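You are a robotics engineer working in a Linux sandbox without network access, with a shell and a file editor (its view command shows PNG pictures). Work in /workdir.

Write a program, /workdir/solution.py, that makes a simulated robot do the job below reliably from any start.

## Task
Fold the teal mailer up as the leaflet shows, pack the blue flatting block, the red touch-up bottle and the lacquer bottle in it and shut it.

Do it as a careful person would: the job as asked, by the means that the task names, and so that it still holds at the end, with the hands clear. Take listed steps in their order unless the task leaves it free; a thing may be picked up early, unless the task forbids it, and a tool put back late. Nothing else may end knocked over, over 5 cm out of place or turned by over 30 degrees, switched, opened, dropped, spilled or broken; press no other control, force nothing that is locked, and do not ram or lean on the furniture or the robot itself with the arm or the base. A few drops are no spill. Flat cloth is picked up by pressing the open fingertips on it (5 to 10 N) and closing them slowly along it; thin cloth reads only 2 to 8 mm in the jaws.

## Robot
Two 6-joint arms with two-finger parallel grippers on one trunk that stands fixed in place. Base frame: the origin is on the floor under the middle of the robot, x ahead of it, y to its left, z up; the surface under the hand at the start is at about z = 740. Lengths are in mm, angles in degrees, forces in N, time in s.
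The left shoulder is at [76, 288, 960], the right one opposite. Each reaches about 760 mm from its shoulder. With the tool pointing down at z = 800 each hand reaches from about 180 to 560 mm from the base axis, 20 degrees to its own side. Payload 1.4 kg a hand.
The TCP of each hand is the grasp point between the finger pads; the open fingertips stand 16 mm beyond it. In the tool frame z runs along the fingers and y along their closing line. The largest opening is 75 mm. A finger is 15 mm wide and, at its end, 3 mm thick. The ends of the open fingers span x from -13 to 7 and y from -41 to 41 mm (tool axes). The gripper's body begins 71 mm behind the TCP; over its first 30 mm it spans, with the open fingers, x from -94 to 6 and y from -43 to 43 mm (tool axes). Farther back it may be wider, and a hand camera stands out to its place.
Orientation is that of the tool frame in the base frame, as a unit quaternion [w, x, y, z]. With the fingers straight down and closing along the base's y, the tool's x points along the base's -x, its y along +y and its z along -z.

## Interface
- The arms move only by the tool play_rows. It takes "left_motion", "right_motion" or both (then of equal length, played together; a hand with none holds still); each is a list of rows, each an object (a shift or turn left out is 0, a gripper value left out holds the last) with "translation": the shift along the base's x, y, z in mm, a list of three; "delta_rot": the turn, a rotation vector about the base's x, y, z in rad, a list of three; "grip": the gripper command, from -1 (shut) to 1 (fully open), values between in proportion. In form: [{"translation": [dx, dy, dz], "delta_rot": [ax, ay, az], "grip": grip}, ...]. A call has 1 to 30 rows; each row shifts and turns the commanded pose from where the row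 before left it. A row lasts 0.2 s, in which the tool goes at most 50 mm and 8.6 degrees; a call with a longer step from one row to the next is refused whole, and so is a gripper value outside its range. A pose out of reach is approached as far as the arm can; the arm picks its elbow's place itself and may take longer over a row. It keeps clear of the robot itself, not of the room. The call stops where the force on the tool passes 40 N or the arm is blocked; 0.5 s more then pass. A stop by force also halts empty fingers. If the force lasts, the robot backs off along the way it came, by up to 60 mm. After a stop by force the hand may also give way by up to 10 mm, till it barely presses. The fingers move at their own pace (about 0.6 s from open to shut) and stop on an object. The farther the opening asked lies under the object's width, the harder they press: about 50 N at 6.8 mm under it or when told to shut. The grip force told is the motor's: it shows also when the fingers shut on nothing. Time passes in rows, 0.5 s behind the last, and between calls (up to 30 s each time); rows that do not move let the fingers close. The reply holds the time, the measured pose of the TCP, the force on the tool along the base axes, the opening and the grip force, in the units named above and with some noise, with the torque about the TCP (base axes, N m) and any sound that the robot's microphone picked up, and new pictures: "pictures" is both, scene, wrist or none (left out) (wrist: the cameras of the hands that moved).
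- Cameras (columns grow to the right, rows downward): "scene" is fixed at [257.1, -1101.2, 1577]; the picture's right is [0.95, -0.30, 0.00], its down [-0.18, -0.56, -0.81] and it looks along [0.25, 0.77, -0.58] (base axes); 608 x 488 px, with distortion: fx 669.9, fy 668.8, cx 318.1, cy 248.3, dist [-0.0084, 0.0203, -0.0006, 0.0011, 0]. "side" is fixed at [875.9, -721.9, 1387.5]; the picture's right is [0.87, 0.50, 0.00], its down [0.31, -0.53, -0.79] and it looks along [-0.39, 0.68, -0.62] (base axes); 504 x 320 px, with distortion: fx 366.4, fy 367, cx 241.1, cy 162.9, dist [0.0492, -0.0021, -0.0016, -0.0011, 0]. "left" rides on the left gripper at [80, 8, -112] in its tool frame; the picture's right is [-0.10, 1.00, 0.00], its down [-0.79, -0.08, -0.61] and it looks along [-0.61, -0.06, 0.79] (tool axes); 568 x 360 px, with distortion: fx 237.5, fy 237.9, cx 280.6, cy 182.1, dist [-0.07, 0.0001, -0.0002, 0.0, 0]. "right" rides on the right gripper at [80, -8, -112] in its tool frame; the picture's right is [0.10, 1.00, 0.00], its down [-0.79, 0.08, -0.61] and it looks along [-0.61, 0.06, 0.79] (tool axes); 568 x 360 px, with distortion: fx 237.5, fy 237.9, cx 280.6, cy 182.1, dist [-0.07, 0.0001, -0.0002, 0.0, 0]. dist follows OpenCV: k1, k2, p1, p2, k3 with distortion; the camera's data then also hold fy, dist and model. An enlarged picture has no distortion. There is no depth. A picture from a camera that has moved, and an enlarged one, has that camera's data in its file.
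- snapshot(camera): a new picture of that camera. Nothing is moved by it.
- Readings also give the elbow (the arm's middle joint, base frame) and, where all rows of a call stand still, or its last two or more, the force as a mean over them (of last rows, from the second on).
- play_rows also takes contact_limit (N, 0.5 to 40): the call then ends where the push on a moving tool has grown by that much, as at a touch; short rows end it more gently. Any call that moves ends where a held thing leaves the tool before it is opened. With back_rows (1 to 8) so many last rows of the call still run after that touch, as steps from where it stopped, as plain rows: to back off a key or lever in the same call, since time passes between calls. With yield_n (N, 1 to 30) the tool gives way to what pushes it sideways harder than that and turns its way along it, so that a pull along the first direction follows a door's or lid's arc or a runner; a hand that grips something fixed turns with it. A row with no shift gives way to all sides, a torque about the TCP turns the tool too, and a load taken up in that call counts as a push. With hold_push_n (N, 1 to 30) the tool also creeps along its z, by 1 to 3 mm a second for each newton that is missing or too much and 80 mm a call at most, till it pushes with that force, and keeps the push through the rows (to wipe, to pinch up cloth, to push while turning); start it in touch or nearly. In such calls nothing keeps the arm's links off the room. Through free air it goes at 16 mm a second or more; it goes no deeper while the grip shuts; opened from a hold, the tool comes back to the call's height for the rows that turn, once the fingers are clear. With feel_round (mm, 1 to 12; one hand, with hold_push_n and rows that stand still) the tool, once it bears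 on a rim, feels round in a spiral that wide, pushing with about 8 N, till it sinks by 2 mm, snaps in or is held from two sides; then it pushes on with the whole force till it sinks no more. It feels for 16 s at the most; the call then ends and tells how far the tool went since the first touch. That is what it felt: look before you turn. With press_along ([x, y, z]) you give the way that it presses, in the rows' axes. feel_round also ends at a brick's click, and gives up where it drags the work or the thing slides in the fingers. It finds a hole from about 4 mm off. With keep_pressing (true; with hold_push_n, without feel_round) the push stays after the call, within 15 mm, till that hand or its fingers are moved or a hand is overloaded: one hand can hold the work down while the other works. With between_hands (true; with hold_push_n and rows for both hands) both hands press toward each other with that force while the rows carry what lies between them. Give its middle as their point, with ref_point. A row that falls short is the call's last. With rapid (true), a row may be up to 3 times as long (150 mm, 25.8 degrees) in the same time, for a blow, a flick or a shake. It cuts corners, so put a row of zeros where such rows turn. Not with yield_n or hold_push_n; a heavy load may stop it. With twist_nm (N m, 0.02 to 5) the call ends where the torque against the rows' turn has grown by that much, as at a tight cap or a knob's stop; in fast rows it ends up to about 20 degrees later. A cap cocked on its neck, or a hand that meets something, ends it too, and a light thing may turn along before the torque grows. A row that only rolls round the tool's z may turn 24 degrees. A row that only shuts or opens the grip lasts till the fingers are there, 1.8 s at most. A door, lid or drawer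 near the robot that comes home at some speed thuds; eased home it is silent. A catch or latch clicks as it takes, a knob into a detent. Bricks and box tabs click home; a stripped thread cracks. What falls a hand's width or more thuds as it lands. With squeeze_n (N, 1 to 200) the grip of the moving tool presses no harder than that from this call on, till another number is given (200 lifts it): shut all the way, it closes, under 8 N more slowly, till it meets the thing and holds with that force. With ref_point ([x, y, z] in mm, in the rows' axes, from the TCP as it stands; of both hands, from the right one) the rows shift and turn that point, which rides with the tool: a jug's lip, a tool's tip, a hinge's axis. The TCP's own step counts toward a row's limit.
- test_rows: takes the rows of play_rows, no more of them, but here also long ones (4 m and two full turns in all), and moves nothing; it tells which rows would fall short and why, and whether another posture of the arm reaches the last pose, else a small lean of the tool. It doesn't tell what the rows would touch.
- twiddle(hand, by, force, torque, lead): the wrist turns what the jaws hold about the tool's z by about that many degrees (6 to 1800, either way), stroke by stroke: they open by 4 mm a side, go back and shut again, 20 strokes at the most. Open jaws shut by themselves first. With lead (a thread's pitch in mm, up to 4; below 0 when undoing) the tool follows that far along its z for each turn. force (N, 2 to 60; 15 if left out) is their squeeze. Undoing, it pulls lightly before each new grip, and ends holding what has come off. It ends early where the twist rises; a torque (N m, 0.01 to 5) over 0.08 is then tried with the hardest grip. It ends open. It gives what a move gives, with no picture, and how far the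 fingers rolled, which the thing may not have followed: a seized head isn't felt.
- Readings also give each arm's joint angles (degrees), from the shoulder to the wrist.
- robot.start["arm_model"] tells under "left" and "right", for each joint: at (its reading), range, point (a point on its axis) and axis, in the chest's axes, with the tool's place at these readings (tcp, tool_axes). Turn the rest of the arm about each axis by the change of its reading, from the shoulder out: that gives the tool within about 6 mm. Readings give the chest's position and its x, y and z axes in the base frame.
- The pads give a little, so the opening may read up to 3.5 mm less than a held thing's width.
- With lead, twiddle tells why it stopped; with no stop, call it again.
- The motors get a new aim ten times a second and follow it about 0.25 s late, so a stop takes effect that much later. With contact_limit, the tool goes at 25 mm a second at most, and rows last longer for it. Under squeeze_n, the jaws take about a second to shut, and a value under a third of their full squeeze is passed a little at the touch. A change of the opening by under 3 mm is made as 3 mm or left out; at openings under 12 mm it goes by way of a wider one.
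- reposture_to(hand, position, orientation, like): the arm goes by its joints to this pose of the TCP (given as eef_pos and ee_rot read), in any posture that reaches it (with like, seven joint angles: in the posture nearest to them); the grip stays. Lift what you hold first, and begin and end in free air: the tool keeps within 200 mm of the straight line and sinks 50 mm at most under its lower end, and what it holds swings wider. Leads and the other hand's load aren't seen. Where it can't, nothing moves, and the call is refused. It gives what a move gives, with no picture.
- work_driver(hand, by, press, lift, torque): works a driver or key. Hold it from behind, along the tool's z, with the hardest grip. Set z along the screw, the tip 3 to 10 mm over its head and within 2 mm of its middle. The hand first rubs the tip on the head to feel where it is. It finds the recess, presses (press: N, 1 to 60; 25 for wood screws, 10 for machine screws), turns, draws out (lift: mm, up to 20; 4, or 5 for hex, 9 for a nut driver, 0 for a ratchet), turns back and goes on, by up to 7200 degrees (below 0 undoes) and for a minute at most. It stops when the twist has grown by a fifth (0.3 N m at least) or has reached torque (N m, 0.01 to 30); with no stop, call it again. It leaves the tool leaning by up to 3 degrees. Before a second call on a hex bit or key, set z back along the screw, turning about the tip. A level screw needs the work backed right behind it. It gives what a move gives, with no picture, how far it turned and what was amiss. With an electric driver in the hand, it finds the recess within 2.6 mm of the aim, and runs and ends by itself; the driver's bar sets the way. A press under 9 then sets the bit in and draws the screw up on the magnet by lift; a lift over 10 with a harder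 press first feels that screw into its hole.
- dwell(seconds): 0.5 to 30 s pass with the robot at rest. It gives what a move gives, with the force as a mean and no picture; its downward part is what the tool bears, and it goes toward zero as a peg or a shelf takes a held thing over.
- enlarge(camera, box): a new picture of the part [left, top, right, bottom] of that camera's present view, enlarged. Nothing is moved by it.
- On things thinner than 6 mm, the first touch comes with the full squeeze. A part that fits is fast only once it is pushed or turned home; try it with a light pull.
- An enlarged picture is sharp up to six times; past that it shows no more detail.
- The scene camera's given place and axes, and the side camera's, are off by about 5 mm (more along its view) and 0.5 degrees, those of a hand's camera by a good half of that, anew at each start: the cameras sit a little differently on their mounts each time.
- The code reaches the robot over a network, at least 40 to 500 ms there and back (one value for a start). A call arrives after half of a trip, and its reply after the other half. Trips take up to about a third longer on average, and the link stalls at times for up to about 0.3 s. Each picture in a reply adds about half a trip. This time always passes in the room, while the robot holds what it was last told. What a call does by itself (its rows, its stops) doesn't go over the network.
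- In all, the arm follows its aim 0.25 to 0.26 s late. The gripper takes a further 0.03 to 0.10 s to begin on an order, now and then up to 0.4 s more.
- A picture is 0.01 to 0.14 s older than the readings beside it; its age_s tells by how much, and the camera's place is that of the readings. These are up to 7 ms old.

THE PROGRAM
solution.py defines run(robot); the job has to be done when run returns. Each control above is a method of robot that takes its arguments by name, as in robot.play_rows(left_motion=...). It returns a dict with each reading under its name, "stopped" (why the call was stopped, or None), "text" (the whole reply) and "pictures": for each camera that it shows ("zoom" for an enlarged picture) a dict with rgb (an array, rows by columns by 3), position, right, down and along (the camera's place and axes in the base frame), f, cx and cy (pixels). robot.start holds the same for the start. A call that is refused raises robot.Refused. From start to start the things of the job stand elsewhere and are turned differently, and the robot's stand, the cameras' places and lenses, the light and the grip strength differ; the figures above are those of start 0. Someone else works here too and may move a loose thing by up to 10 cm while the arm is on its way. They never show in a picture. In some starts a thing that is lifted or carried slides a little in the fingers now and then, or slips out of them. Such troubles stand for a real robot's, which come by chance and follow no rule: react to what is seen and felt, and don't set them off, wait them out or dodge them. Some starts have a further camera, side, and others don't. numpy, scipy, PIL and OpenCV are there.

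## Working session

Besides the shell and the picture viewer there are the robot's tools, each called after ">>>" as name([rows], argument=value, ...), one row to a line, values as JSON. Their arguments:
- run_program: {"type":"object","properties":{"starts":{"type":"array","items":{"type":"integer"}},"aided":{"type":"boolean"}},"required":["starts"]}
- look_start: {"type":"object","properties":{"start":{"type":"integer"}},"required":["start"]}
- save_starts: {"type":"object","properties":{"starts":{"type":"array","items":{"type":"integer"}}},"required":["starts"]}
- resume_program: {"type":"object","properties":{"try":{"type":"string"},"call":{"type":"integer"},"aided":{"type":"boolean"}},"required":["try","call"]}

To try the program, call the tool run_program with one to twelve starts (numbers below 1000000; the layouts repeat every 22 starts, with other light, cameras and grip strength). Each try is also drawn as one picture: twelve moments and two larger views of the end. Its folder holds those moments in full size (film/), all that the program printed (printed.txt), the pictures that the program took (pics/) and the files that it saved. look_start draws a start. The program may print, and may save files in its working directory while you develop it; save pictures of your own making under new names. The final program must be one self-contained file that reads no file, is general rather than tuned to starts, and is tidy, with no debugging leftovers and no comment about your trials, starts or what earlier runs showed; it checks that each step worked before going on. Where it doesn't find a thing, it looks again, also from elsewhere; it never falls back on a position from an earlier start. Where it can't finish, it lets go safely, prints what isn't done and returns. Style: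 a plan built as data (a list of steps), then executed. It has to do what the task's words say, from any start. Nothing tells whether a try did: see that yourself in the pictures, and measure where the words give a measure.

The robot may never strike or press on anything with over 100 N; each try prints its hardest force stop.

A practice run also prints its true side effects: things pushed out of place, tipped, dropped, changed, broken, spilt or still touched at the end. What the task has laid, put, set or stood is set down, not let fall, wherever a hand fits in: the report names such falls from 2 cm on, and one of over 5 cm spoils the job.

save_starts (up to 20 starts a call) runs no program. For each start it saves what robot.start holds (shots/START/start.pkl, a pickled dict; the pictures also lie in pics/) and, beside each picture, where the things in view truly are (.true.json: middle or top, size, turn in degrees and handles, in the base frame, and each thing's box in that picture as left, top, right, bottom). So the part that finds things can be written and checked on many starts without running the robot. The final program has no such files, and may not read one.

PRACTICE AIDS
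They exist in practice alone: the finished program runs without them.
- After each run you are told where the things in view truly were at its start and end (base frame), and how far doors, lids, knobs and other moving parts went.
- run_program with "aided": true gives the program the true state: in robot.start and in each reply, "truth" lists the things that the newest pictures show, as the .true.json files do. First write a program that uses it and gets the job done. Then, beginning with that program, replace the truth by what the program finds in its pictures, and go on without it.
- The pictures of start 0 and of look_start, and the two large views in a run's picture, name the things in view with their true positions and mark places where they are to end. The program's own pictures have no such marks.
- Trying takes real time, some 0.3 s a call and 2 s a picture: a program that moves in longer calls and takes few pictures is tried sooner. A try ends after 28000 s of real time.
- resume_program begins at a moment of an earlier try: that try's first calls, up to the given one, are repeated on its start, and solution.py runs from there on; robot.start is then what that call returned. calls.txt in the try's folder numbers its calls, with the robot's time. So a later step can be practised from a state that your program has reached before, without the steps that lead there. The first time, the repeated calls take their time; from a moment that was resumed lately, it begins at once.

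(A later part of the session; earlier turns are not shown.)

```bash
cd /workdir && cat src/f_steps.py src/g_walls.py
```

```text
# ---------------------------------------------------------------- steps
AHEAD = vec(1, 0, 0)
TOWARD_ROBOT = -AHEAD
NO_PUSH = np.zeros(3)
OVERHANG = 36


def rest_pose(hand):
    return vec(290, 330 * OUTWARD[hand], 960), tool(-UP, vec(0, 1, 0), TOWARD_ROBOT)


def reaching(arm, point, tilt, roll=0):
    """Fingers leaning away from the arm's base, the camera on the near side unless rolled."""
    out = unit([*(point - arm.base)[:2], 0])
    return tool(leaning(out, tilt), np.cross(UP, out), -out - UP) @ turn(UP, roll * OUTWARD[arm.name])


def steepest(arm, point, roll=0):
    """Fingertips at a point, leaning no more than the reach asks for."""
    for tilt in range(0, 61, 4):
        pose = tip_at(point, reaching(arm, point, tilt, roll))
        if arm.inverse(*pose)[1] > 12:
            return pose
    raise Trouble(f"the {arm.name} hand cannot reach {point.round()}")


def watching(arm, target, distance, tilt, roll):
    """A pose from which the hand's camera looks at a target."""
    R = reaching(arm, target, tilt, roll)
    return target - R @ (vec(80, 0, -112) + distance * vec(-0.61, 0, 0.79)), R


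def rest(rig, *hands):
    hands = hands or HANDS
    paths = {}
    for hand in hands:
        p, R = rig.arms[hand].aim
        paths[hand] = rig.line(hand, [(vec(p[0], p[1], max(p[2], 880)), R), rest_pose(hand)])
    rig.play(paths)
    for hand in hands:
        rig.recover(hand)


def calibrate(rig, first):
    for hand in HANDS:
        arm, count = rig.arms[hand], 0
        rest(rig, OTHER[hand])
        for tilt, roll in ((0, 0), (20, 0), (15, 70), (35, 60), (15, -60)):
            for distance in (260, 320, 380, 440):
                p, R = watching(arm, rig.mailer.at(0, 40), distance, tilt, roll)
                if p[2] > TABLE + 85 and arm.inverse(p, R)[1] > 8:
                    rig.move(hand, (p, R), gap=75)
                    if first and count < 3:
                        rig.known.fit_fingertips(rig.picture(hand))
                    rig.look(hand, tries=80 if first and count < 3 else 0)
                    note(hand, tilt, roll, distance, rig.shares, arm.error[:6], arm.error[12:15], rig.mailer.state[[0, 1, 5]])
                    count += 1
                    break
    rest(rig)


def find_bench_edge(rig, hand="left"):
    R = tool(-UP, AHEAD, vec(0, OUTWARD[hand], 0))
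    xs, ys = np.arange(178, 390.0), np.arange(-150, 150.0, 3)
    rig.edge = 330.0
    for _ in range(2):
        rig.move(hand, (vec(rig.edge + 30, 90 * OUTWARD[hand], 900), R))
        view = rig.picture(hand)
        pixels = view.project(np.dstack([*np.meshgrid(xs, ys), np.full((len(ys), len(xs)), TABLE)]))
        colour, usable = view.sample(view.image, pixels), view.shows(pixels) & (view.sample(view.teal, pixels) < 0.04)
        change = np.linalg.norm(np.log(colour[:, 6:] + 15) - np.log(colour[:, :-6] + 15), axis=2)
        change = np.minimum(change, 0.6) * usable[:, 6:] * usable[:, :-6]
        profile = np.convolve(change.mean(0), np.ones(5) / 5, "same")
        rig.edge = float(xs[3 + profile.argmax()])
        note("edge", rig.edge, profile.max(), np.median(profile))
    rest(rig, hand)


def fingertip_at(arm, point):
    """Shut fingertips at a point, leaning no more than the reach asks for."""
    tilt = np.clip((np.linalg.norm((point - arm.base)[:2]) - 450) / 4, 0, 48)
    return tip_at(point, reaching(arm, point, tilt), CORNER)


def settle(rig, hand, goal, axes=(1, 1, 1), offset=TIP, within=2.0, tries=3, step=8):
    """The soft arm stops short: ask for more till a point of the hand is at its goal."""
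    for _ in range(tries):
        miss = (goal - rig.arms[hand].tip(offset)) * axes
        if np.linalg.norm(miss) < within:
            break
        rig.shift(hand, miss * min(1, 20 / np.linalg.norm(miss)), step=step)


def trace(rig, hand, legs, most=18.0, **options):
    """Go through legs of (pose, gap) rows. What the fingertips lag by after one leg is made up for in the next."""
    arm, extra = rig.arms[hand], np.zeros(3)
    for leg in legs:
        rig.play({hand: [(p + extra, R) for (p, R), _ in leg]}, {hand: [gap for _, gap in leg]}, **options)
        p, R = leg[-1][0]
        lag = p + R @ TIP - arm.tip()
        extra = extra + 0.8 * lag
        extra *= min(1, most / np.linalg.norm(extra))
        note("lag", lag @ rig.mailer.R, arm.gap), peek(rig, "scene")


def press_on(rig, hand, point, R, force=12, gap=0, hover=60):
    rig.move(hand, tip_at(point + hover * UP, R), gap=gap)
    rig.recover(hand)
    rig.move(hand, tip_at(point + 10 * UP, R), step=20)
    rig.move(hand, tip_at(point, R), step=4)
    rig.bear(hand, -force * UP, 6)


def lift_off(rig, hand, height=80):
    p, R = rig.arms[hand].pose()
    rig.move(hand, (p + 3 * UP, R), (p + 8 * UP, R), push=NO_PUSH)
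    rig.shift(hand, (height - 8) * UP)


BALANCE = 55j
HULL = np.array([s * u + 1j * v for s in (-1, 1) for u, v in ((82, -114), (126, -100), (220, -44), (220, 44), (129, 182), (60, 262))])
PUSHES = [(s * u + 1j * v, s * du + 1j * dv) for s in (-1, 1) for u, v, du, dv in (
    (45, -114, 0, 1), (126.5, -80, -1, 0), (190, -45, 0, 1), (219.5, 22, -1, 0), (219.5, -22, -1, 0), (190, 45, 0, -1),
    (129.5, 168, -1, 0), (105, 191, -0.34, -0.94), (69.4, 232, -1, 0), (25, 267, 0, -1))]


def spin(degrees):
    return np.exp(1j * np.radians(degrees))


def pushed(rig, middle, yaw, steps=26):
    """What pushing on an edge would do to the flat blank, 10 mm a step. Places on the bench are complex numbers here.

    For each push and step: where the fingertip is, the blank's middle and yaw, and the hand that can do it.
    """
    lever = np.repeat([point - BALANCE for point, _ in PUSHES], 3)
    normal = np.repeat([way for _, way in PUSHES], 3)
    way = 10 * normal * np.tile(spin(vec(-20, 0, 20)), len(PUSHES))
    rate = np.degrees((np.conj(lever) * way).imag / (135 ** 2 + np.abs(lever) ** 2))
    yaws = yaw + rate[:, None] * np.arange(steps + 1)
    contact = middle + spin(yaw) * lever[:, None] + np.cumsum(spin(yaws) * way[:, None], 1) - spin(yaw) * way[:, None]
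    finger = contact - 6 * spin(yaws) * normal[:, None]
    finger[:, 0] -= 18 * spin(yaw) * normal
    middles = contact - spin(yaws) * lever[:, None]
    far = np.array([np.maximum.accumulate(np.abs(finger - complex(*rig.arms[hand].base[:2])), 1) for hand in HANDS])
    hull = middles[..., None] + spin(yaws)[..., None] * (HULL - BALANCE)
    outside = np.maximum.reduce([170 - hull.real, hull.real - rig.edge - 460, np.abs(hull.imag) - 300]).max(2).clip(0)
    worse = np.maximum.accumulate((outside - outside[:, :1]).clip(0), 1)
    possible = (far.min(0) < 620) & (np.minimum.accumulate(finger.real, 1) > rig.edge + 18)
    effort = np.where(possible, 2 * worse + 0.4 * np.arange(steps + 1) + 0.1 * (far.min(0) - 500).clip(0), np.inf)
    return finger, middles, yaws, far.argmin(0), effort


def turn_blank(rig):
    """Push the flat blank round till its front faces the robot, a little way in from the edge of the bench."""
    goal = rig.edge + 114 + 55 + 35

    def miss(middle, yaw):
        return 2.5 * np.abs(wrap(yaw + 90)) + np.abs(middle - goal)

    for _ in range(12):
        m = rig.mailer
        middle = complex(*m.at(0, BALANCE.imag)[:2])
        if abs(wrap(m["yaw"] + 90)) < 14 and -25 < (middle - goal).real < 70 and abs(middle.imag) < 50:
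            return
        finger, middles, yaws, hands, effort = pushed(rig, middle, m["yaw"])
        now = miss(middles, yaws) + effort
        choices = []
        for push in np.argsort(now[:, 2:].min(1))[:30]:
            for n in {2 + now[push, 2:].argmin(), 8, 16}:
                after = pushed(rig, middles[push, n], yaws[push, n])
                then = (miss(*after[1:3]) + after[4]).min() + effort[push, n]
                choices.append((then + 0.4 * now[push, n], push, n))
        _, push, n = min(choices)
        hand = HANDS[hands[push, n]]
        arm, path = rig.arms[hand], [vec(z.real, z.imag, TABLE) for z in finger[push, :n + 1]]
        origin = middles[push, n] - spin(yaws[push, n]) * BALANCE
        note("stroke", hand, m.local(path[0]), path[0], path[-1], vec(origin.real, origin.imag, wrap(yaws[push, n])))
        rest(rig, OTHER[hand])
        touch_down(rig, {hand: path[0]})
        note(" down", arm.tip(CORNER), arm.force)
        rig.move(hand, *[fingertip_at(arm, point - 4 * UP) for point in path[1:]], step=15)
        note(" end", arm.tip(CORNER), arm.force)
        lift_off(rig, hand, 150)
        for key, value, spread in (("x", origin.real, 8 + n), ("y", origin.imag, 8 + n), ("yaw", yaws[push, n], 3 + n / 2)):
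            rig.known.expect(key, value, spread)
        rig.look("left", "right", "scene", tries=60)
    raise Trouble("the blank would not turn to face the robot")


def touch_down(rig, points):
    for height, step in ((60, 35), (10, 20), (-4, 4)):
        rig.play({hand: rig.line(hand, [fingertip_at(rig.arms[hand], point + height * UP)], step)
                  for hand, point in points.items()}, dict.fromkeys(points, 0))


def overhang_front(rig):
    """Both hands push on the side walls' far edges till the front wall stands out over the edge of the bench."""
    for _ in range(3):
        m = rig.mailer
        overhang = rig.edge - m.at(-45, -114)[0]
        note("overhang", overhang, m.state[[0, 1, 5]])
        if abs(overhang - OVERHANG) < 9 and abs(wrap(m["yaw"] + 90)) < 4:
            return
        starts = {hand: m.at(-185 * OUTWARD[hand], 45 + 24) for hand in HANDS}
        ends = {hand: vec(rig.edge - OVERHANG + 4 + 114 + 45, m["y"] + 185 * OUTWARD[hand], TABLE) for hand in HANDS}
        touch_down(rig, starts)
        level = max(min(point[0] for point in starts.values()), ends["left"][0])
        for x in (level, ends["left"][0]):
            rig.play({h: rig.line(h, [fingertip_at(rig.arms[h], vec(x + 2, ends[h][1], TABLE - 4))], 8) for h in HANDS})
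        for hand in HANDS:
            settle(rig, hand, ends[hand], (1, 0, 0), vec(8, 0, 16), within=1.5)
            note(" end", rig.arms[hand].tip(CORNER), ends[hand], rig.arms[hand].force)
        rig.play({h: rig.line(h, [(rig.arms[h].pose()[0] + by, rig.arms[h].aim[1]) for by in (vec(8, 0, 6), vec(-60, 0, 140))]) for h in HANDS})
        for key, value, spread in (("x", rig.edge - OVERHANG + 114, 6), ("y", m["y"], 15), ("yaw", -90, 3)):
            rig.known.expect(key, value, spread)
        rig.look("left", "right", "scene", tries=30)
    raise Trouble("the blank would not slide to the edge of the bench")


def lower_tip(R, gap):
    """The inner corner of the lower fingertip, in the tool's axes."""
    return vec(0, -np.sign(R[2, 1]) * gap / 2, 16)


PINCH_U, PINCH_HEIGHT, PINCH_LEAN = -50, 27, 30
WORK = Mailer.lying(400, 0, -90)


def pinch(rig, hand, closing=(), what="card"):
    """Shut the fingers, on the way through some poses, and check that they hold one thickness of card."""
    arm = rig.arms[hand]
    rig.play({hand: rig.line(hand, closing, 6) + [closing[-1] if closing else arm.aim] * 4}, {hand: 0})
    note("pinch", arm.gap)
    if not 1 < arm.gap < 5:
        raise Trouble(f"the {hand} hand missed the {what}")


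def draw_back(rig, hand, by=60):
    rig.shift(hand, -by * rig.arms[hand].aim[1][:, 2], step=15)


def lift_blank(rig):
    """Pressing on the overhang tips the blank up, so that the right hand gets a finger under the end of a side wall."""
    m, left = rig.mailer, rig.arms["left"]
    spot = m.at(-45, -105, CARD)
    R = tool(leaning(TOWARD_ROBOT, np.clip((228 - spot[0]) / 1.8, 0, 33)), m.v, -m.u)
    side = tool(leaning(-m.u, 62), UP, -m.v)

    def under(u, gap, height=7):
        return tip_at(m.at(u, 12, height), side, lower_tip(side, gap))

    rig.move("right", under(250, 44, 70), under(240, 44, 15), gap=44)
    press_on(rig, "left", vec(rig.edge + 14, spot[1], spot[2]), R, 5)
    level = left.tip()[2]
    rig.move("left", tip_at(vec(rig.edge + 14, spot[1], level + 14), R), tip_at(vec(*spot[:2], level + 14), R), push=NO_PUSH, step=12)
    settle(rig, "left", spot, (1, 1, 0))
    rig.shift("left", -14 * UP, step=4)
    settle(rig, "left", vec(0, 0, level - 0.3 * (rig.edge - left.tip()[0])), (0, 0, 1), within=1.2, tries=5, step=3)
    note("seesaw", level, left.tip(), rig.edge, left.force)
    rig.move("right", under(236, 44), step=5)
    settle(rig, "right", m.at(236, 12, 7), offset=lower_tip(side, 44))
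    rig.move("right", under(195, 44), step=8)
    pinch(rig, "right", [under(195, 3, 10)], "side wall")
    rig.shift("left", -14 * R[:, 2], step=5)
    draw_back(rig, "left", 110)
    rest(rig, "left")
    to = Mailer.lying(425, 0, -90)
    pitch = turn(-to.u, 18)
    R = to.R @ m.R.T @ side
    rig.move("right", tip_at(to.at(190, 12, 22), R), tip_at(to.at(190, 12, 40), pitch @ R), step=15, swing=4)
    rig.known.suppose({"x": (425, 8), "y": (0, 8), "z": (TABLE + 22, 8), "tilt x": (0, 4), "tilt y": (18, 4), "yaw": (-90, 4),
                       "back": (8, 4), "lid": (7, 4), "right outer": (8, 6), "right top": (10, 5), "right inner": (10, 5),
                       "left outer": (0, 4), "front": (0, 2)})
    rig.move("left", watching(left, to.at(-20, -40, 30), 300, 20, 60))
    rig.look("left", "scene", tries=40)


def wall_pose(m, crease, wall):
    """The pose that pinches the front wall, given a point on its crease and its angle from the bench."""
    level = unit([*m.v[:2], 0])
    up = unit(np.cross(np.cross(m.u, -level * cos(wall) + UP * sin(wall)), m.u))
    return tip_at(crease + PINCH_HEIGHT * up, tool(-up * cos(PINCH_LEAN) + m.u * sin(PINCH_LEAN), np.cross(up, m.u), -m.u))


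def take_front(rig):
    m = rig.mailer
    tip = m.on("front", PINCH_U, -49 - PINCH_HEIGHT)
    R = wall_pose(m, tip, 38)[1]
    rig.move("left", tip_at(tip - 65 * R[:, 2] + 40 * UP, R), tip_at(tip - 65 * R[:, 2], R), gap=56)
    rig.move("left", tip_at(tip, R), step=12)
    pinch(rig, "left", what="front wall")
    rig.grip("right", 40)
    draw_back(rig, "right", 28)
    rig.move("right", tip_at(m.on("right inner", 245, 12) + 110 * UP, tool(leaning(-m.u, 35), m.v + UP, -m.u)))


def swung(m, floor, wall, lift=0):
    """The pose that holds the front wall, with the floor raised about the back crease. Both angles from the bench."""
    return wall_pose(m, m.at(PINCH_U, 49 - 98 * cos(floor), CARD / 2 + 98 * sin(floor) + lift), wall)


def fold_back(rig):
    """Crease the back wall: it stays on the bench while the floor is swung over it by the front wall."""
    m, arm = Mailer.lying(342, -5, -77), rig.arms["left"]
    rig.move("left", swung(m, 22, 55), step=15, swing=4)
    press_on(rig, "right", m.at(50, 180, CARD), tool(leaning(-m.u + 0.2 * m.v, 35), m.v, -m.u), 14)
    for floor, wall in ((40, 58), (65, 72), (90, 88), (120, 104)):
        along = -m.v * cos(floor) + UP * sin(floor)
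        rig.move("left", swung(m, floor, wall), step=9, swing=5, push=3 * np.cross(along, m.u) - 2.5 * along)
    rig.move("left", swung(m, 100, 92, 2), swung(m, 80, 78, 2), swung(m, 65, 66, 2), step=12, push=NO_PUSH)
    lift_off(rig, "right", 20)
    rig.shift("right", 110 * m.u + 15 * m.v + 110 * UP)
    rest(rig, "right")
    m = WORK
    rig.move("left", swung(m, 45, 50, 18), swung(m, 15, 45, 8), swung(m, 0, 55), swung(m, 0, 104), step=15)
    rig.move("left", swung(m, 0, 54), step=15)
    rig.grip("left", 24)
    draw_back(rig, "left", 70)
    rig.known.suppose({key: (0, 0) for key in Mailer.KEYS})
    rig.known.suppose({"x": (m["x"], 8), "y": (m["y"], 8), "z": (TABLE, 0), "yaw": (-90, 3), "front": (48, 8), "back": (55, 8), "lid": (0, 4)})
    survey(rig)


def survey(rig, *hands, tries=30):
    """Draw the hands back to where their cameras see the whole mailer, and look."""
    hands = hands or HANDS
    poses = {hand: watching(rig.arms[hand], rig.mailer.at(-30 * OUTWARD[hand], 0, 45), 330, 5, 15) for hand in hands}
    rig.play({hand: rig.line(hand, [pose]) for hand, pose in poses.items()})
    for hand in hands:
        rig.recover(hand)
    rig.look(*hands, "scene", tries=tries)


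def moved(rig, by=5, **creases):
    """The mailer may have slid, and these creases are thought to rest at (angle, spread)."""
    rig.known.loosen(["x", "y"], by)
    rig.known.loosen(["yaw"], by / 2)
    rig.known.suppose({key.replace("_", " "): guess for key, guess in creases.items()})


def fold_front(rig):
    """Push the front wall well past upright, so that it springs back to about upright."""
    m = rig.mailer

    def against(angle, tilt, radius=45):
        point = m.at(-5, -49 - radius * cos(angle) - 4 * sin(angle), CARD / 2 + radius * sin(angle) - 4 * cos(angle))
        return tip_at(point, tool(leaning(m.v + 0.3 * m.u, tilt), m.v, -m.u))

    start = against(22, 35, 62)
    press_on(rig, "right", m.at(50, 24, CARD), tool(leaning(-m.u, 40), m.v, m.u), 16, hover=90)
    rig.move("left", (start[0] + 70 * UP - 30 * m.u, start[1]), start, gap=0)
    note(m.local(rig.arms["right"].tip()))
    rig.move("left", against(45, 35, 48), against(70, 35), against(90, 38), step=8, push=3.5 * m.v)
    rig.move("left", against(115, 44), against(135, 48), against(148, 50), step=6, push=6 * leaning(m.v, 30))
    note(m.local(rig.arms["left"].tip()), rig.arms["left"].force, m.local(rig.arms["right"].tip())), peek(rig, "left", "scene")
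    rig.wait(25)
    rig.move("left", against(135, 48), against(110, 44), against(80, 38), against(55, 35, 70), step=12, push=NO_PUSH)
    rig.shift("left", 90 * UP - 70 * m.u)
    lift_off(rig, "right", 100)
    moved(rig, front=(82, 6), back=(None, 3))
    survey(rig)


def press_back(rig):
    """Draw the standing lid forward, so that the back wall is bent well past upright too."""
    m, arm = rig.mailer, rig.arms["right"]

    def behind(angle, radius, off=6):
        return steepest(arm, m.at(15, 49 + radius * cos(angle) + off * sin(angle), radius * sin(angle) - off * cos(angle)))

    press_on(rig, "left", m.at(-178, 10, CARD), tool(leaning(m.u, 40), m.v, -m.u), 12)
    rig.move("right", behind(100, 255), behind(80, 255), behind(m["back"], 250, 25), gap=0)
    rig.move("right", behind(m["back"], 185, 45), step=15)
    rig.move("right", behind(72, 185, 25), behind(90, 180), behind(105, 165), behind(120, 140), step=12)
    rig.move("right", behind(135, 115), behind(147, 100), step=6, push=-2.5 * UP)
    note(m.local(arm.tip()), m.local(behind(147, 100)[0] + behind(147, 100)[1] @ TIP), arm.force), peek(rig, "scene", "left")
    rig.wait(25)
    rig.move("right", behind(135, 115), behind(120, 140), behind(105, 165), behind(90, 185), behind(78, 190, 35), step=10, push=NO_PUSH)
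    rig.move("right", behind(78, 250, 25))
    lift_off(rig, "left", 100)
    moved(rig, 3, back=(82, 6), lid=(3, 4))
    rig.move("right", behind(115, 260))
    survey(rig)


def hold_pose(m, hand, lean=30):
    """The pose that pinches the upright front wall, from the hand's own side."""
    inward = m.u * OUTWARD[hand]
    up = m.R[:, 2]
    return tip_at(m.at(-40 * OUTWARD[hand], -49, 29), tool(-up * cos(lean) + inward * sin(lean), m.v, -inward))


def hold_front(rig, hand):
    m = rig.mailer
    p, R = hold_pose(m, hand)
    out = -m.v * 35 * cos(m["front"])
    rig.move(hand, (p + out + 75 * UP, R), gap=40)
    rig.move(hand, (p + out, R), step=12)
    settle(rig, hand, p + out, offset=np.zeros(3))
    pinch(rig, hand, [(p, R)], "front wall")
    rig.bear(hand, -10 * UP)
    moved(rig, 3, front=(90, 2))


def let_go(rig, hand):
    rig.bear(hand, NO_PUSH, 3)
    rig.grip(hand, 36)
    rig.shift(hand, 75 * UP, step=15)


def fold_ear(rig, hand, wall):
    m, name, s, t = rig.mailer, f"{hand} {wall} ear", -OUTWARD[hand], 1 if wall == "back" else -1
    hinge, arm = m.at(82.4 * s, t * (49 + 20 * cos(m[wall])), 15), rig.arms[hand]

    def along(angle):
        return s * m.u * cos(angle) - t * m.v * sin(angle)

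    def against(angle, radius=33, off=4):
        R = tool(leaning(-s * m.u + m.v * (wall == "back") * angle / 450, 40), m.v, UP) @ turn(UP, -22 * s)
        return tip_at(hinge + radius * along(angle) - off * along(angle + 90), R)

    p, R = against(0, 33, 24)
    rig.move(hand, (p + 70 * s * m.u + 110 * UP - 90 * m.v * (wall == "back"), R), (p + 60 * s * m.u + 15 * UP, R), gap=0)
    rig.move(hand, (p, R), step=15)
    settle(rig, hand, p, offset=np.zeros(3), within=3)
    for angle in (30, 60, 90, 120, 145):
        rig.move(hand, against(angle - 15), against(angle), step=6, push=2 * along(angle + 90))
    settle(rig, hand, against(145)[0], offset=np.zeros(3), tries=2, step=4, within=3)
    note(m.local(arm.tip()), m.local(against(145)[0] + against(145)[1] @ TIP), m.local(rig.arms[OTHER[hand]].tip())), peek(rig, hand)
    rig.wait(15)
    rig.move(hand, against(120), against(90), against(55, 36), step=10, push=NO_PUSH)
    rig.shift(hand, 60 * s * m.u + 60 * UP)
    moved(rig, 3, **{name: (80, 10), wall: (None, 4)})
    survey(rig, hand)
```

```bash
cd /workdir && cat src/h_sides.py src/i_lid.py src/y_exp.py src/y_flags.py src/z_dev.py dry.py off.py
```

```text
def right_back(rig, hand):
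    """Nudge the back wall upright by the lid's wing."""
    m, out = rig.mailer, -OUTWARD[hand] * rig.mailer.u
    R = tool(leaning(-out + 0.2 * m.v, 50), m.v, UP) @ turn(UP, 30 * OUTWARD[hand])

    def at(u, v):
        return tip_at(m.at(0, v, 118) + u * out, R)

    rig.move(hand, at(175, 0), at(165, 105), at(112, 105), gap=0)
    rig.move(hand, at(112, 42), step=10)
    peek(rig, hand)
    rig.move(hand, at(112, 75), step=6)
    rig.move(hand, at(175, 75), at(215, 0))
    moved(rig, 1, back=(85, 4))


def close_side(rig, hand):
    """Raise the outer wall, then roll the inner wall down over the ears till its tab is in the floor."""
    m, arm, holder = rig.mailer, rig.arms[hand], OTHER[hand]
    inward = OUTWARD[hand] * m.u
    foot = m.at(0, -8) - 87.2 * inward

    def upper_tip(across, height, lean, gap):
        R = turn(np.cross(inward, UP), lean) @ tool(leaning(m.v, 28), m.u, -m.v)
        return tip_at(foot + across * inward + height * UP, R, CORNER + vec(0, np.sign(R[:, 1] @ inward) * gap / 2, 0))

    level = rig.arms[holder].aim
    roll, pivot = turn(np.cross(UP, inward), 7), m.p + 86 * inward
    rig.move(hand, upper_tip(-165, 90, 45, 0), upper_tip(-155, 25, 56, 0), gap=0)
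    rig.move(holder, (pivot + roll @ (level[0] - pivot), roll @ level[1]), push=NO_PUSH, step=4, swing=2)
    rig.move(hand, upper_tip(-150, 9, 56, 0), step=6)
    settle(rig, hand, foot - 150 * inward + 9 * UP, offset=CORNER, within=3)
    rig.move(hand, upper_tip(-114, 9, 56, 0), upper_tip(-105, 32, 56, 0), step=8)
    rig.move(holder, level, push=-10 * UP, step=3, swing=2)
    rig.move(hand, *[upper_tip(-102 * cos(angle) - 3, 102 * sin(angle), 56, 0) for angle in range(30, 91, 15)], step=12)
    stages = [(-3, 100, 56, 0), (-3, 99, 56, 25), (-2, 98, 56, 50), (17, 96, 54, 50), (31, 86, 50, 49), (38, 70, 36, 46),
              (38, 53, 20, 40), (35, 36, 10, 36), (32, 12, -5, 36)]
    steps = np.vstack([np.linspace(a, b, 5)[1:] for a, b in zip(stages, stages[1:])])
    rig.play({hand: [upper_tip(*step) for step in steps]}, {hand: steps[:, 3]})
    note(m.local(arm.tip(CORNER)), arm.gap), peek(rig, holder)
    clicks = rig.clicks
    for squeeze in (6, 12, 20, 6, 12, 24):
        rig.play({hand: [upper_tip(across, 20, -7, across + 6) for across in (20, 15, 10, 10, 10)]}, {hand: 0}, squeeze_n=12)
        for harder in (15, 20, 28, 40):
            if arm.gap > 14:
                rig.grip(hand, 0, squeeze_n=harder)
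        note(m.local(arm.tip(CORNER)), arm.gap), peek(rig, holder)
        rig.move(hand, upper_tip(12, 28, -7, 18), gap=17, step=8)
        rig.grip(hand, 0, squeeze_n=squeeze)
        rig.move(hand, upper_tip(10, 12, -7, 16), step=2, push=-(1.1 * squeeze + 2) * UP)
        rig.bear(hand, NO_PUSH, 3)
        note(m.local(arm.tip(CORNER)), arm.gap), peek(rig, holder)
        if rig.clicks > clicks:
            break
        rig.grip(hand, 18)
    else:
        raise Trouble(f"the {hand} wall's tab would not click into the floor")
    slid = (arm.tip() - m.at(-82.4 * OUTWARD[hand], 0)) @ m.u * m.u
    rig.known.suppose({"x": (m["x"] + slid[0], 3), "y": (m["y"] + slid[1], 3)})
    rig.grip(hand, 30, squeeze_n=200)
    rig.shift(hand, 65 * UP - 10 * m.v, step=15)
    moved(rig, 3, **{f"{hand} {name}": (90, 3) for name in ("outer", "top", "inner", "front ear", "back ear")}, back=(88, 2))


def seat_side(rig, hand):
    """Press on top of a side wall, so that its tab goes right home."""
    m, arm = rig.mailer, rig.arms[hand]
    top, inward = m.at(-80 * OUTWARD[hand], -8, 68), OUTWARD[hand] * m.u
    R = tool(-UP, m.v, -inward)
    rig.move(hand, tip_at(top + 40 * UP, R), tip_at(top + 12 * UP, R), gap=30)
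    settle(rig, hand, top + 10 * UP, within=1.5)
    rig.shift(hand, -10 * UP, step=4)
    rig.bear(hand, 3 * inward - 22 * UP, 12)
    note(m.local(arm.tip()), arm.force), peek(rig, OTHER[hand])
    rig.bear(hand, NO_PUSH)
    lift_off(rig, hand, 60)
def stand_by(rig, hand):
    """Watch the box from the side, out of the other hand's way."""
    rig.move(hand, watching(rig.arms[hand], rig.mailer.at(-50 * OUTWARD[hand], 25, 70), 410, 15, 0))


def fold_wing(rig, hand, deepest=152):
    m, s, arm = rig.mailer, -OUTWARD[hand], rig.arms[hand]

    def along(angle):
        return s * m.u * cos(angle) - m.v * sin(angle)

    def against(angle, radius=41, off=4):
        R = tool(leaning(-s * m.u + m.v * (0.1 + angle / 400), 50), m.v, UP) @ turn(UP, -25 * s)
        return tip_at(m.at(74.4 * s, 49, 116) + radius * along(angle) - off * along(angle + 90), R)

    p, R = against(0, 44, 26)
    rig.move(hand, (p + 80 * s * m.u + 20 * UP - 90 * m.v, R), (p + 60 * s * m.u, R), gap=0)
    rig.move(hand, (p, R), step=15)
    settle(rig, hand, p, offset=np.zeros(3), within=3)
    for angle in np.linspace(deepest / 5, deepest, 5):
        rig.move(hand, against(angle - 16), against(angle), step=6, push=2 * along(angle + 90))
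    settle(rig, hand, against(deepest)[0], offset=np.zeros(3), tries=2, step=4, within=3)
    note(m.local(arm.tip()), m.local(against(deepest)[0] + against(deepest)[1] @ TIP)), peek(rig, hand, "scene")
    rig.wait(15)
    rig.move(hand, against(130), against(95), against(55, 44), step=10, push=NO_PUSH)
    rig.shift(hand, 60 * s * m.u + 30 * UP - 30 * m.v)
    moved(rig, 3, **{f"{hand} wing": (88, 10)}, lid=(0, 5))
    survey(rig, hand)


def fold_tuck(rig):
    """Pinch the tuck flap and tip it forward, bearing down on the lid so that the box stays put."""
    m, arm = rig.mailer, rig.arms["right"]

    def holding(angle, lid, radius=22):
        up = UP * cos(angle) - m.v * sin(angle)
        point = m.at(10, 49 - 94.6 * sin(lid), 66.5 + 94.6 * cos(lid)) + radius * up
        lean = 30 - angle / 4
        return tip_at(point, tool(-up * cos(lean) - m.u * sin(lean), np.cross(up, m.u), m.u))

    lid = m["lid"]
    stand_by(rig, "left")
    rig.move("right", holding(30, lid, 110), holding(8, lid, 75), gap=50)
    rig.move("right", holding(4, lid), step=12)
    settle(rig, "right", holding(4, lid)[0], offset=np.zeros(3), within=3)
    peek(rig, "left", "scene")
    pinch(rig, "right", what="tuck flap")
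    rig.move("right", holding(8, lid + 4), step=2, push=-5 * UP)
    rig.move("right", *[holding(angle, lid + 5) for angle in range(12, 85, 12)], step=8, swing=5)
    note(m.local(arm.tip()), arm.force), peek(rig, "left", "scene")
    rig.move("right", holding(62, lid + 3), holding(42, lid), step=8, swing=6, push=NO_PUSH)
    rig.grip("right", 30)
    rig.move("right", holding(42, lid, 100), step=15)
    moved(rig, 5, tuck=(40, 8), lid=(0, 5))
    survey(rig, "right")


def shut_lid(rig):
    """Straddle the tuck's crease, which bends the flap right in, and bring the lid down like that."""
    m, arm = rig.mailer, rig.arms["right"]

    def ray(angle):
        return UP * cos(angle) - m.v * sin(angle)

    def hand(point, pitch):
        return tip_at(point, tool(-ray(pitch) * cos(25) - m.u * sin(25), ray(pitch + 90), m.u), CORNER)

    def astride(lid, tuck, radius, pitch):
        """The near fingertip touches the tuck so far from its crease, the far one the lid or the air behind it."""
        apex, closing = m.at(8, 49, 66.5) + 94.6 * ray(lid), ray(pitch + 90)
        near = apex + radius * ray(lid + tuck) + 1.5 * ray(lid + tuck - 90)
        gap = ((near - apex) @ ray(lid + 90) + 1.5) / cos(lid - pitch)
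        return hand(near - gap / 2 * closing, pitch), gap

    def pressing(lid, gap=70):
        """Only the far fingertip touches the lid."""
        return hand(m.at(8, 49, 66.5) + (lid - 5) * ray(lid) - 1.5 * ray(lid + 90) - gap / 2 * m.v, 0), gap

    def between(*stages):
        return [[astride(*row) for row in np.linspace(a, b, 5)[1:]] for a, b in zip(stages, stages[1:])]

    lid, tuck = m["lid"], m["tuck"]
    (p, R), gap = astride(lid - 2, tuck, 50, 0)
    rig.move("right", (p + 35 * UP - 40 * m.v + 40 * m.u, R), (p + 22 * UP, R), gap=gap)
    settle(rig, "right", p + 18 * UP, offset=np.zeros(3))
    rig.move("right", (p, R), step=6)
    trace(rig, "right", between((lid, tuck, 50, 0), (3, 70, 47, 0), (6, 97, 46, 0), (10, 119, 46, 0), (26, 120, 46, 0), (40, 120, 46, 10),
                                (50, 120, 46, 18), (57, 120, 42, 16), (61, 118, 36, 10))
          + [[pressing(lid) for lid in leg] for leg in ((64, 66, 68, 71), (74, 77, 80, 83), (85, 87, 89, 90))])
    lift_off(rig, "right", 60)
    peek(rig, "left", "scene")
    rig.wait(20)
    peek(rig, "left", "scene")
def aided_start(rig):
    t = TRUTH['teal mailer']
    for k, v, s in (('x', t['centre'][0], 5), ('y', t['centre'][1], 5), ('z', 740, 0), ('yaw', t['yaw'], 1)): rig.known.expect(k, v, s)
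    rest(rig); rig.look('scene')
def aided_move(rig, name, hand, to):
    t = TRUTH[name]; P = vec(*t['centre']); arm = rig.arms[hand]; to = vec(*to, P[2])
    R = reaching(arm, P, 15)
    if 'block' in name: R = tool(-UP, heading(t['yaw'] + 90), TOWARD_ROBOT)
    rig.move(hand, (P + 80 * UP, R), gap=75); rig.move(hand, (P + 12 * UP, R), step=15); rig.grip(hand, 0, squeeze_n=20)
    rig.move(hand, (P + 30 * UP, R), (to + 30 * UP, R)); rig.move(hand, (to + 10 * UP, R), step=6); rig.grip(hand, 75, squeeze_n=200); rig.shift(hand, 90 * UP)
def aided_pack(rig, name, hand, u, v, pitch):
    t = TRUTH[name]; arm = rig.arms[hand]; m = rig.mailer; P = vec(*t['centre']) - vec(10, 4, 0); P[2] = TABLE + (10 if 'block' in name else 15)
    rest(rig, OTHER[hand])
    R = reaching(arm, P, pitch)
    if 'block' in name: R = max((tool(leaning(heading(t['yaw'] + k), pitch), heading(t['yaw'] + 90), -UP) for k in (0, 180)), key=lambda R: arm.inverse(*tip_at(P, R))[1])
    rig.move(hand, tip_at(P + 80 * UP, R), gap=75)
    rig.move(hand, tip_at(P + 15 * UP, R), step=15); settle(rig, hand, P); rig.grip(hand, 0, squeeze_n=25); gap = arm.gap; h = arm.tip()[2] - TABLE
    note('got', gap, h)
    R2 = tool(leaning(m.v, pitch), m.u, -UP); to = m.at(u, v, CARD + h)
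    rig.move(hand, tip_at(P + 90 * UP, R), tip_at(m.at(-230 * OUTWARD[hand], -30, 105), R2), tip_at(m.at(u, v - 25, 105), R2), step=25)
    rig.move(hand, tip_at(m.at(u, v, 85), R2)); settle(rig, hand, m.at(u, v, 85), (1, 1, 0)); rig.move(hand, tip_at(to + 15 * UP, R2), step=12); settle(rig, hand, to + 6 * UP); rig.shift(hand, -8 * UP, step=3)
    note(m.local(arm.tip()), arm.force)
    rig.grip(hand, gap + 8, squeeze_n=200); rig.shift(hand, 85 * UP - 10 * m.v, step=12); peek(rig, hand); note(TRUTH[name]['centre'], TRUTH['teal mailer']['centre'])
    rest(rig, hand)
def trust(rig): rig.known.trust_cameras(); rig.loud = 1
def dev_plan():
    return [(aided_start,), (calibrate, True), (aided_move, 'blue flatting block', 'right', (530, -390)), (aided_move, 'red touch-up bottle', 'left', (480, 400)),
            (trust,), (find_bench_edge,), (turn_blank,), (overhang_front,), (lift_blank,), (take_front,), (fold_back,), (fold_front,), (press_back,),
            (hold_front, "right"), (fold_ear, "left", "front"), (fold_ear, "left", "back"), (let_go, "right"),
            (survey,), (hold_front, "left"), (fold_ear, "right", "front"), (fold_ear, "right", "back"), (right_back, "right"), (close_side, "right"), (let_go, "left"),
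            (survey,), (seat_side, "right"), (survey,), (hold_front, "right"), (close_side, "left"), (let_go, "right"), (survey,), (seat_side, "left"), (survey,),
            (aided_pack, 'blue flatting block', 'right', 28, 2, 29), (aided_pack, 'lacquer bottle', 'left', -33, 21, 39), (aided_pack, 'red touch-up bottle', 'left', -33, -15, 21), (survey,),
            (hold_front, "right"), (fold_wing, "left"), (let_go, "right"), (survey,), (hold_front, "left"), (fold_wing, "right"), (let_go, "left"), (survey,),
            (fold_tuck,), (shut_lid,)]
FINE=0; ONLY=['lid','tuck','LW','RW','back']
# ---------------------------------------------------------------- DEV ONLY
import os, pickle, traceback
np.set_printoptions(precision=1, suppress=True, linewidth=220, legacy='1.25')
_log = open('log.txt', 'w'); TRUTH = {}
def _fmt(x):
    if isinstance(x, (float, np.floating)): return '%.2f' % x if abs(x) < 2 else '%.1f' % x
    if isinstance(x, (list, tuple)): return '[' + ' '.join(_fmt(y) for y in x) + ']'
    if isinstance(x, dict): return '{' + ' '.join(f'{k}:{_fmt(v)}' for k, v in x.items()) + '}'
    return ' '.join(str(x).split())
def note(*a): print(*[_fmt(x) for x in a], file=_log, flush=True)
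def _short(n):
    n = n[12:].replace(' wall top', ' top').replace(' wall', '').replace('lid wing', 'wing').replace(' flap', ''); return n
class Spy:
    def __init__(s, robot, n=0): s.r = robot; s.n = n; s.start = robot.start; s.Refused = robot.Refused; s.fresh = {}; s.note(robot.start)
    def note(s, r):
        for l in r.get('text', '').split('\n'):
            if l and not l.startswith(('time', 'left_', 'right_', 'chest', 'left joints allow', 'right joints allow', 'taken', 'mean')) and 'times; it has' not in l and 'stops so far' not in l: note('  #', s.n, l[:260])
        for t in r.get('truth') or []:
            if isinstance(t, dict): TRUTH[t['name']] = s.fresh[t['name']] = t
    def __getattr__(s, name):
        def call(**k):
            s.n += 1
            try: r = getattr(s.r, name)(**k)
            except s.Refused as e: note('  # REFUSED', s.n, str(e)[:260]); raise
            s.note(r); s.last = r; return r
        return call
def _abbr(n): return ''.join(w[0] for w in n.split()).upper() if ' ' in n else n
def truth_line(rig):
    f = rig.robot.fresh; m = f.get('teal mailer')
    return ('%s y%s t%s ' % (m['centre'], m['yaw'], m['tilt']) if m else '') + ' '.join('%s=%.*f' % (_abbr(_short(n)), FINE, t['now']) for n, t in sorted(f.items()) if 'now' in t and abs(t['now']) > 1.5 and (not ONLY or _abbr(_short(n)) in ONLY))
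def _save(rig, v, overlay):
    k = 1.0 if v.size[0] > 560 else 1.2
    im = cv2.resize(v.image[..., ::-1].clip(0, 255).astype(np.uint8), None, fx=k, fy=k)
    if overlay:
        e = expected_edges(rig.mailer.frames(), v); d, ok = find_edges(v, e, 3)
        for p, o in zip(e['pixel'], ok): cv2.circle(im, (round(k * p[0]), round(k * p[1])), 1, (0, 255, 255) if o else (0, 0, 255), -1)
    cv2.imwrite('v%03d_%s.jpg' % (rig.robot.n, v.name), im)
def _keep(rig, views, before=None):
    arms = rig.arms
    pickle.dump(dict(views=views, x=before or (rig.known.x, rig.known.cov), truth=dict(rig.robot.fresh), arms=arms), open('k%03d.pkl' % rig.robot.n, 'wb'))
def peek(rig, *cams, half=230.):
    rig.robot.fresh = {}
    for c in cams: _save(rig, rig.picture(c, rig.mailer.at(0, 20, 50), half), False)
    note('   peek', rig.robot.n, truth_line(rig))
_look = Rig.look
def _dev_look(rig, *cams, **k):
    rig.robot.fresh = {}; views = _look(rig, *cams, **k); m = rig.mailer
    if getattr(rig, 'loud', 0):
        for v in views: _save(rig, v, True)
        note('   look', rig.robot.n, rig.shares, m.state[:6], ' '.join('%s=%.0f' % (_abbr(n), m[n]) for n in CREASES if abs(m[n]) > 1.5), '| true', truth_line(rig))
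        if max(rig.shares) < 0.15: raise Trouble('lost')
    return views
Rig.look = _dev_look
def _dump(rig, name):
    r, rig.robot = rig.robot, None
    import copyreg, io
    class P(pickle.Pickler):
        def reducer_override(s, o):
            if type(o) in (Rig, Arm, Estimate, View, Mailer): return (object.__new__, (object,)) if 0 else (dict, (), None, None, iter([('__cls__', type(o).__name__)] + list(vars(o).items())))
            return NotImplemented
    P(open(name, 'wb')).dump((rig, r.n, TRUTH)); rig.robot = r
def _revive(o, seen):
    if id(o) in seen: return seen[id(o)]
    if isinstance(o, dict):
        if '__cls__' in o:
            x = seen[id(o)] = object.__new__(globals()[o['__cls__']]); vars(x).update({k: _revive(v, seen) for k, v in o.items() if k != '__cls__'}); return x
        x = seen[id(o)] = {}; x.update({k: _revive(v, seen) for k, v in o.items()}); return x
    if isinstance(o, list): return [_revive(v, seen) for v in o]
    return o
def run(robot):
    first = 0
    if RESUME:
        first = RESUME[1]; d, n, t = pickle.load(open('../%s/ck%d.pkl' % RESUME, 'rb')); rig = _revive(d, {}); TRUTH.update(t); rig.robot = Spy(robot, n); vars(rig).setdefault('clicks', 0); [vars(a).setdefault('push', np.zeros(3)) for a in rig.arms.values()]
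    else: rig = Rig(Spy(robot))
    plan = dev_plan()
    try:
        for i, (step, *args) in list(enumerate(plan))[first:LAST]:
            note('== step', i, step.__name__, args, 'call', rig.robot.n); _dump(rig, 'ck%d.pkl' % i); step(rig, *args)
        note('== end', i + 1, 'call', rig.robot.n); _dump(rig, 'ck%d.pkl' % (i + 1))
    except Exception: note(traceback.format_exc()[-900:])
"""offline dry run: from dry import *; rig=fake(blank(...)); step(rig) -> prints reach margin + clearances per move"""
exec(open('/workdir/off.py').read())
import traceback, sys
from scipy.spatial import cKDTree
def note(*a): pass
def peek(*a, **k): pass
def _box(lo, hi, d=7):
    g = np.stack(np.meshgrid(*[np.linspace(a, b, max(2, int(abs(b - a) / d) + 2)) for a, b in zip(lo, hi)]), -1).reshape(-1, 3)
    return g[np.any(np.isclose(g, lo) | np.isclose(g, hi), 1)]
def _cyl(r, z0, z1): return np.array([(-44 + r * cos(a), r * sin(a), z) for a in range(0, 360, 15) for z in np.arange(z0, z1, -8)])
def cloud(hand, gap):
    tip, fin = [], []
    for z in np.arange(16, -72, -3.):
        s = (16 - z) / 87; x0 = -9 - 85 * (0.6 * s + 0.4 * s * s); t = 3 + 22 * s
        for x in np.linspace(x0, 6, int((6 - x0) / 5) + 2):
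            for y in (gap / 2, gap / 2 + t):
                (tip if z > 0 else fin).extend([(x, y, z), (x, -y, z)])
    cy = 8 * OUTWARD[hand]
    return {'tip': np.array(tip), 'fin': np.array(fin), 'rail': _box((-94, -43, -101), (6, 43, -71)), 'body': np.vstack([_cyl(30, -101, -150), _cyl(42, -150, -280)]),
            'cam': np.vstack([_box((-14, cy - 7, -130), (70, cy + 7, -112)), _box((64, cy - 14, -130), (94, cy + 14, -98))])}
def panel_dist(frames, name, P):
    R, p = frames[name]; L = (P - p) @ R; a = PANELS[name][3]; b = np.roll(a, -1, 0)
    t = np.clip((((L[:, None, :2] - a) * (b - a)).sum(2)) / ((b - a) ** 2).sum(1), 0, 1)
    e = np.linalg.norm(L[:, None, :2] - a - t[..., None] * (b - a), axis=2).min(1); ins = inside(a, L[:, :2])
    return np.hypot(np.where(ins, 0, e), L[:, 2] - 1.5).min() - 1.5
def ab(n): return ''.join(w[0] for w in n.split()).upper() if ' ' in n else n
def world(hand, pose, gap): return {k: c @ pose[1].T + pose[0] for k, c in cloud(hand, gap).items()}
def clear(hand, pose, gap, m, within=10, other=None):
    out = {}; fr = m.frames(); W = world(hand, pose, gap)
    for part, P in W.items():
        for name in NAMES:
            c = fr[name][0][:, :2] @ PANELS[name][3].mean(0) + fr[name][1]; near = P[np.linalg.norm(P - c, axis=1) < 115]
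            if len(near):
                d = panel_dist(fr, name, near)
                if d < (within if part != 'tip' else 2): out[part + ':' + ab(name)] = d
        if part != 'tip' and P[:, 2].min() - TABLE < within: out[part + ':table'] = P[:, 2].min() - TABLE
        d = np.maximum(P[:, 0] - 163, P[:, 2] - 850).min()
        if d < 15: out[part + ':stand'] = d
    if other is not None:
        T = cKDTree(other)
        for part, P in W.items():
            d = T.query(P)[0].min()
            if d < 45: out[part + ':HAND'] = d
    return out
class Fake(Rig):
    def __init__(s, m):
        s.arms = {h: Arm(h, START) for h in HANDS}; s.known = Estimate(s.arms); s.known.x[60:] = m.state; s.stopped = None; s.edge = 250; s.shares = [1]; s.quiet = False
        for h in HANDS: s.set(h, rest_pose(h))
    def set(s, h, pose, gap=None):
        a = s.arms[h]; q, mg = a.inverse(*pose, a.q)
        if mg < -80: q2, mg2 = a.inverse(*pose); q, mg = (q2, mg2 - 0) if mg2 > 0 else (q, mg)
        a.q = a.aim_q = q; a.aim = a.command = pose; a.read_p, a.read_R = pose
        if gap is not None: a.gap = max(gap, 2.1)
        return mg
    def play(s, paths, gaps=None, pushes=None, **k):
        where = [f for f in traceback.extract_stack() if f.name not in ('play', 'move', 'shift', 'grip', 'bear', '<module>')]
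        src = '>'.join(f.name for f in where[-2:]); n = max(map(len, paths.values()))
        res = {h: [99, {}] for h in paths}
        for i in range(n):
            for h, path in paths.items():
                g = (gaps or {}).get(h); k = i * len(path) // n; g = g if g is None or np.isscalar(g) else g[k]
                res[h][0] = min(res[h][0], s.set(h, path[k], g))
                if not s.quiet and (i % 2 == 0 or i == n - 1):
                    o = s.arms[OTHER[h]]; O = np.vstack(list(world(o.name, o.aim, o.gap).values()))
                    for key, d in clear(h, path[k], s.arms[h].gap, s.mailer, other=O).items(): res[h][1][key] = min(d, res[h][1].get(key, 99))
        for h, (mg, c) in res.items():
            if not s.quiet and (c or mg < 10 or VERBOSE): print('%-24s %s mg%3.0f tip%s' % (src, h[0], mg, s.mailer.local(s.arms[h].tip()).round()), ' '.join('%s=%.0f' % kv for kv in c.items()))
        return True
    def recover(s, h): pass
    def wait(s, t): pass
    def look(s, *a, **k): return []
VERBOSE = False
def fake(m): return Fake(m)
def show(name, m, hands, eyes=((0, -1, 0.25), (1, -0.05, 0.1), (0.01, -0.1, 1)), k=1.3):
    """hands: {hand: (pose, gap)}; orthographic sketches in the mailer's frame"""
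    ims = []
    for e in eyes:
        e = unit(m.R @ vec(*e)); r = unit(np.cross(UP, e)); d = -np.cross(e, r); im = np.full((480, 600, 3), 255, np.uint8); c = m.at(0, 0, 90)
        px = lambda P: np.round(np.c_[(P - c) @ r, (P - c) @ d] * k + (300, 240)).astype(np.int32)
        for n, (R, p) in m.frames().items(): cv2.polylines(im, [px(PANELS[n][3] @ R[:, :2].T + p + 1.5 * R[:, 2])], True, (120, 120, 0), 1)
        for h, (pose, gap) in hands.items():
            for part, P in world(h, pose, gap).items():
                for x, y in px(P[::1 if part in ('tip', 'fin') else 2]): cv2.circle(im, (int(x), int(y)), 0, (0, 0, 200) if h == 'right' else (200, 0, 0), -1)
        ims.append(im)
    cv2.imwrite(name, np.hstack(ims))
import glob, pickle
exec(''.join(open(f).read() for f in sorted(glob.glob('/workdir/src/[a-x]_*.py'))))
np.set_printoptions(precision=1, suppress=True, linewidth=200, legacy='1.25')
START = pickle.load(open('/workdir/shots/8/start.pkl', 'rb'))
ARMS = {h: Arm(h, START) for h in HANDS}
def blank(x, y, yaw, **k):
    s = np.zeros(len(Mailer.KEYS)); s[[0, 1, 2, 5]] = x, y, TABLE, yaw
    for key, v in k.items(): s[Mailer.KEYS.index(key.replace('_', ' '))] = v
    return Mailer(s)
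def margin(hand, poses):
    q, worst, qs = None, 999, []
    for p, R in poses:
        q, mg = ARMS[hand].inverse(p, R, q); worst = min(worst, mg); qs.append(q)
    return worst, np.array(qs)
```

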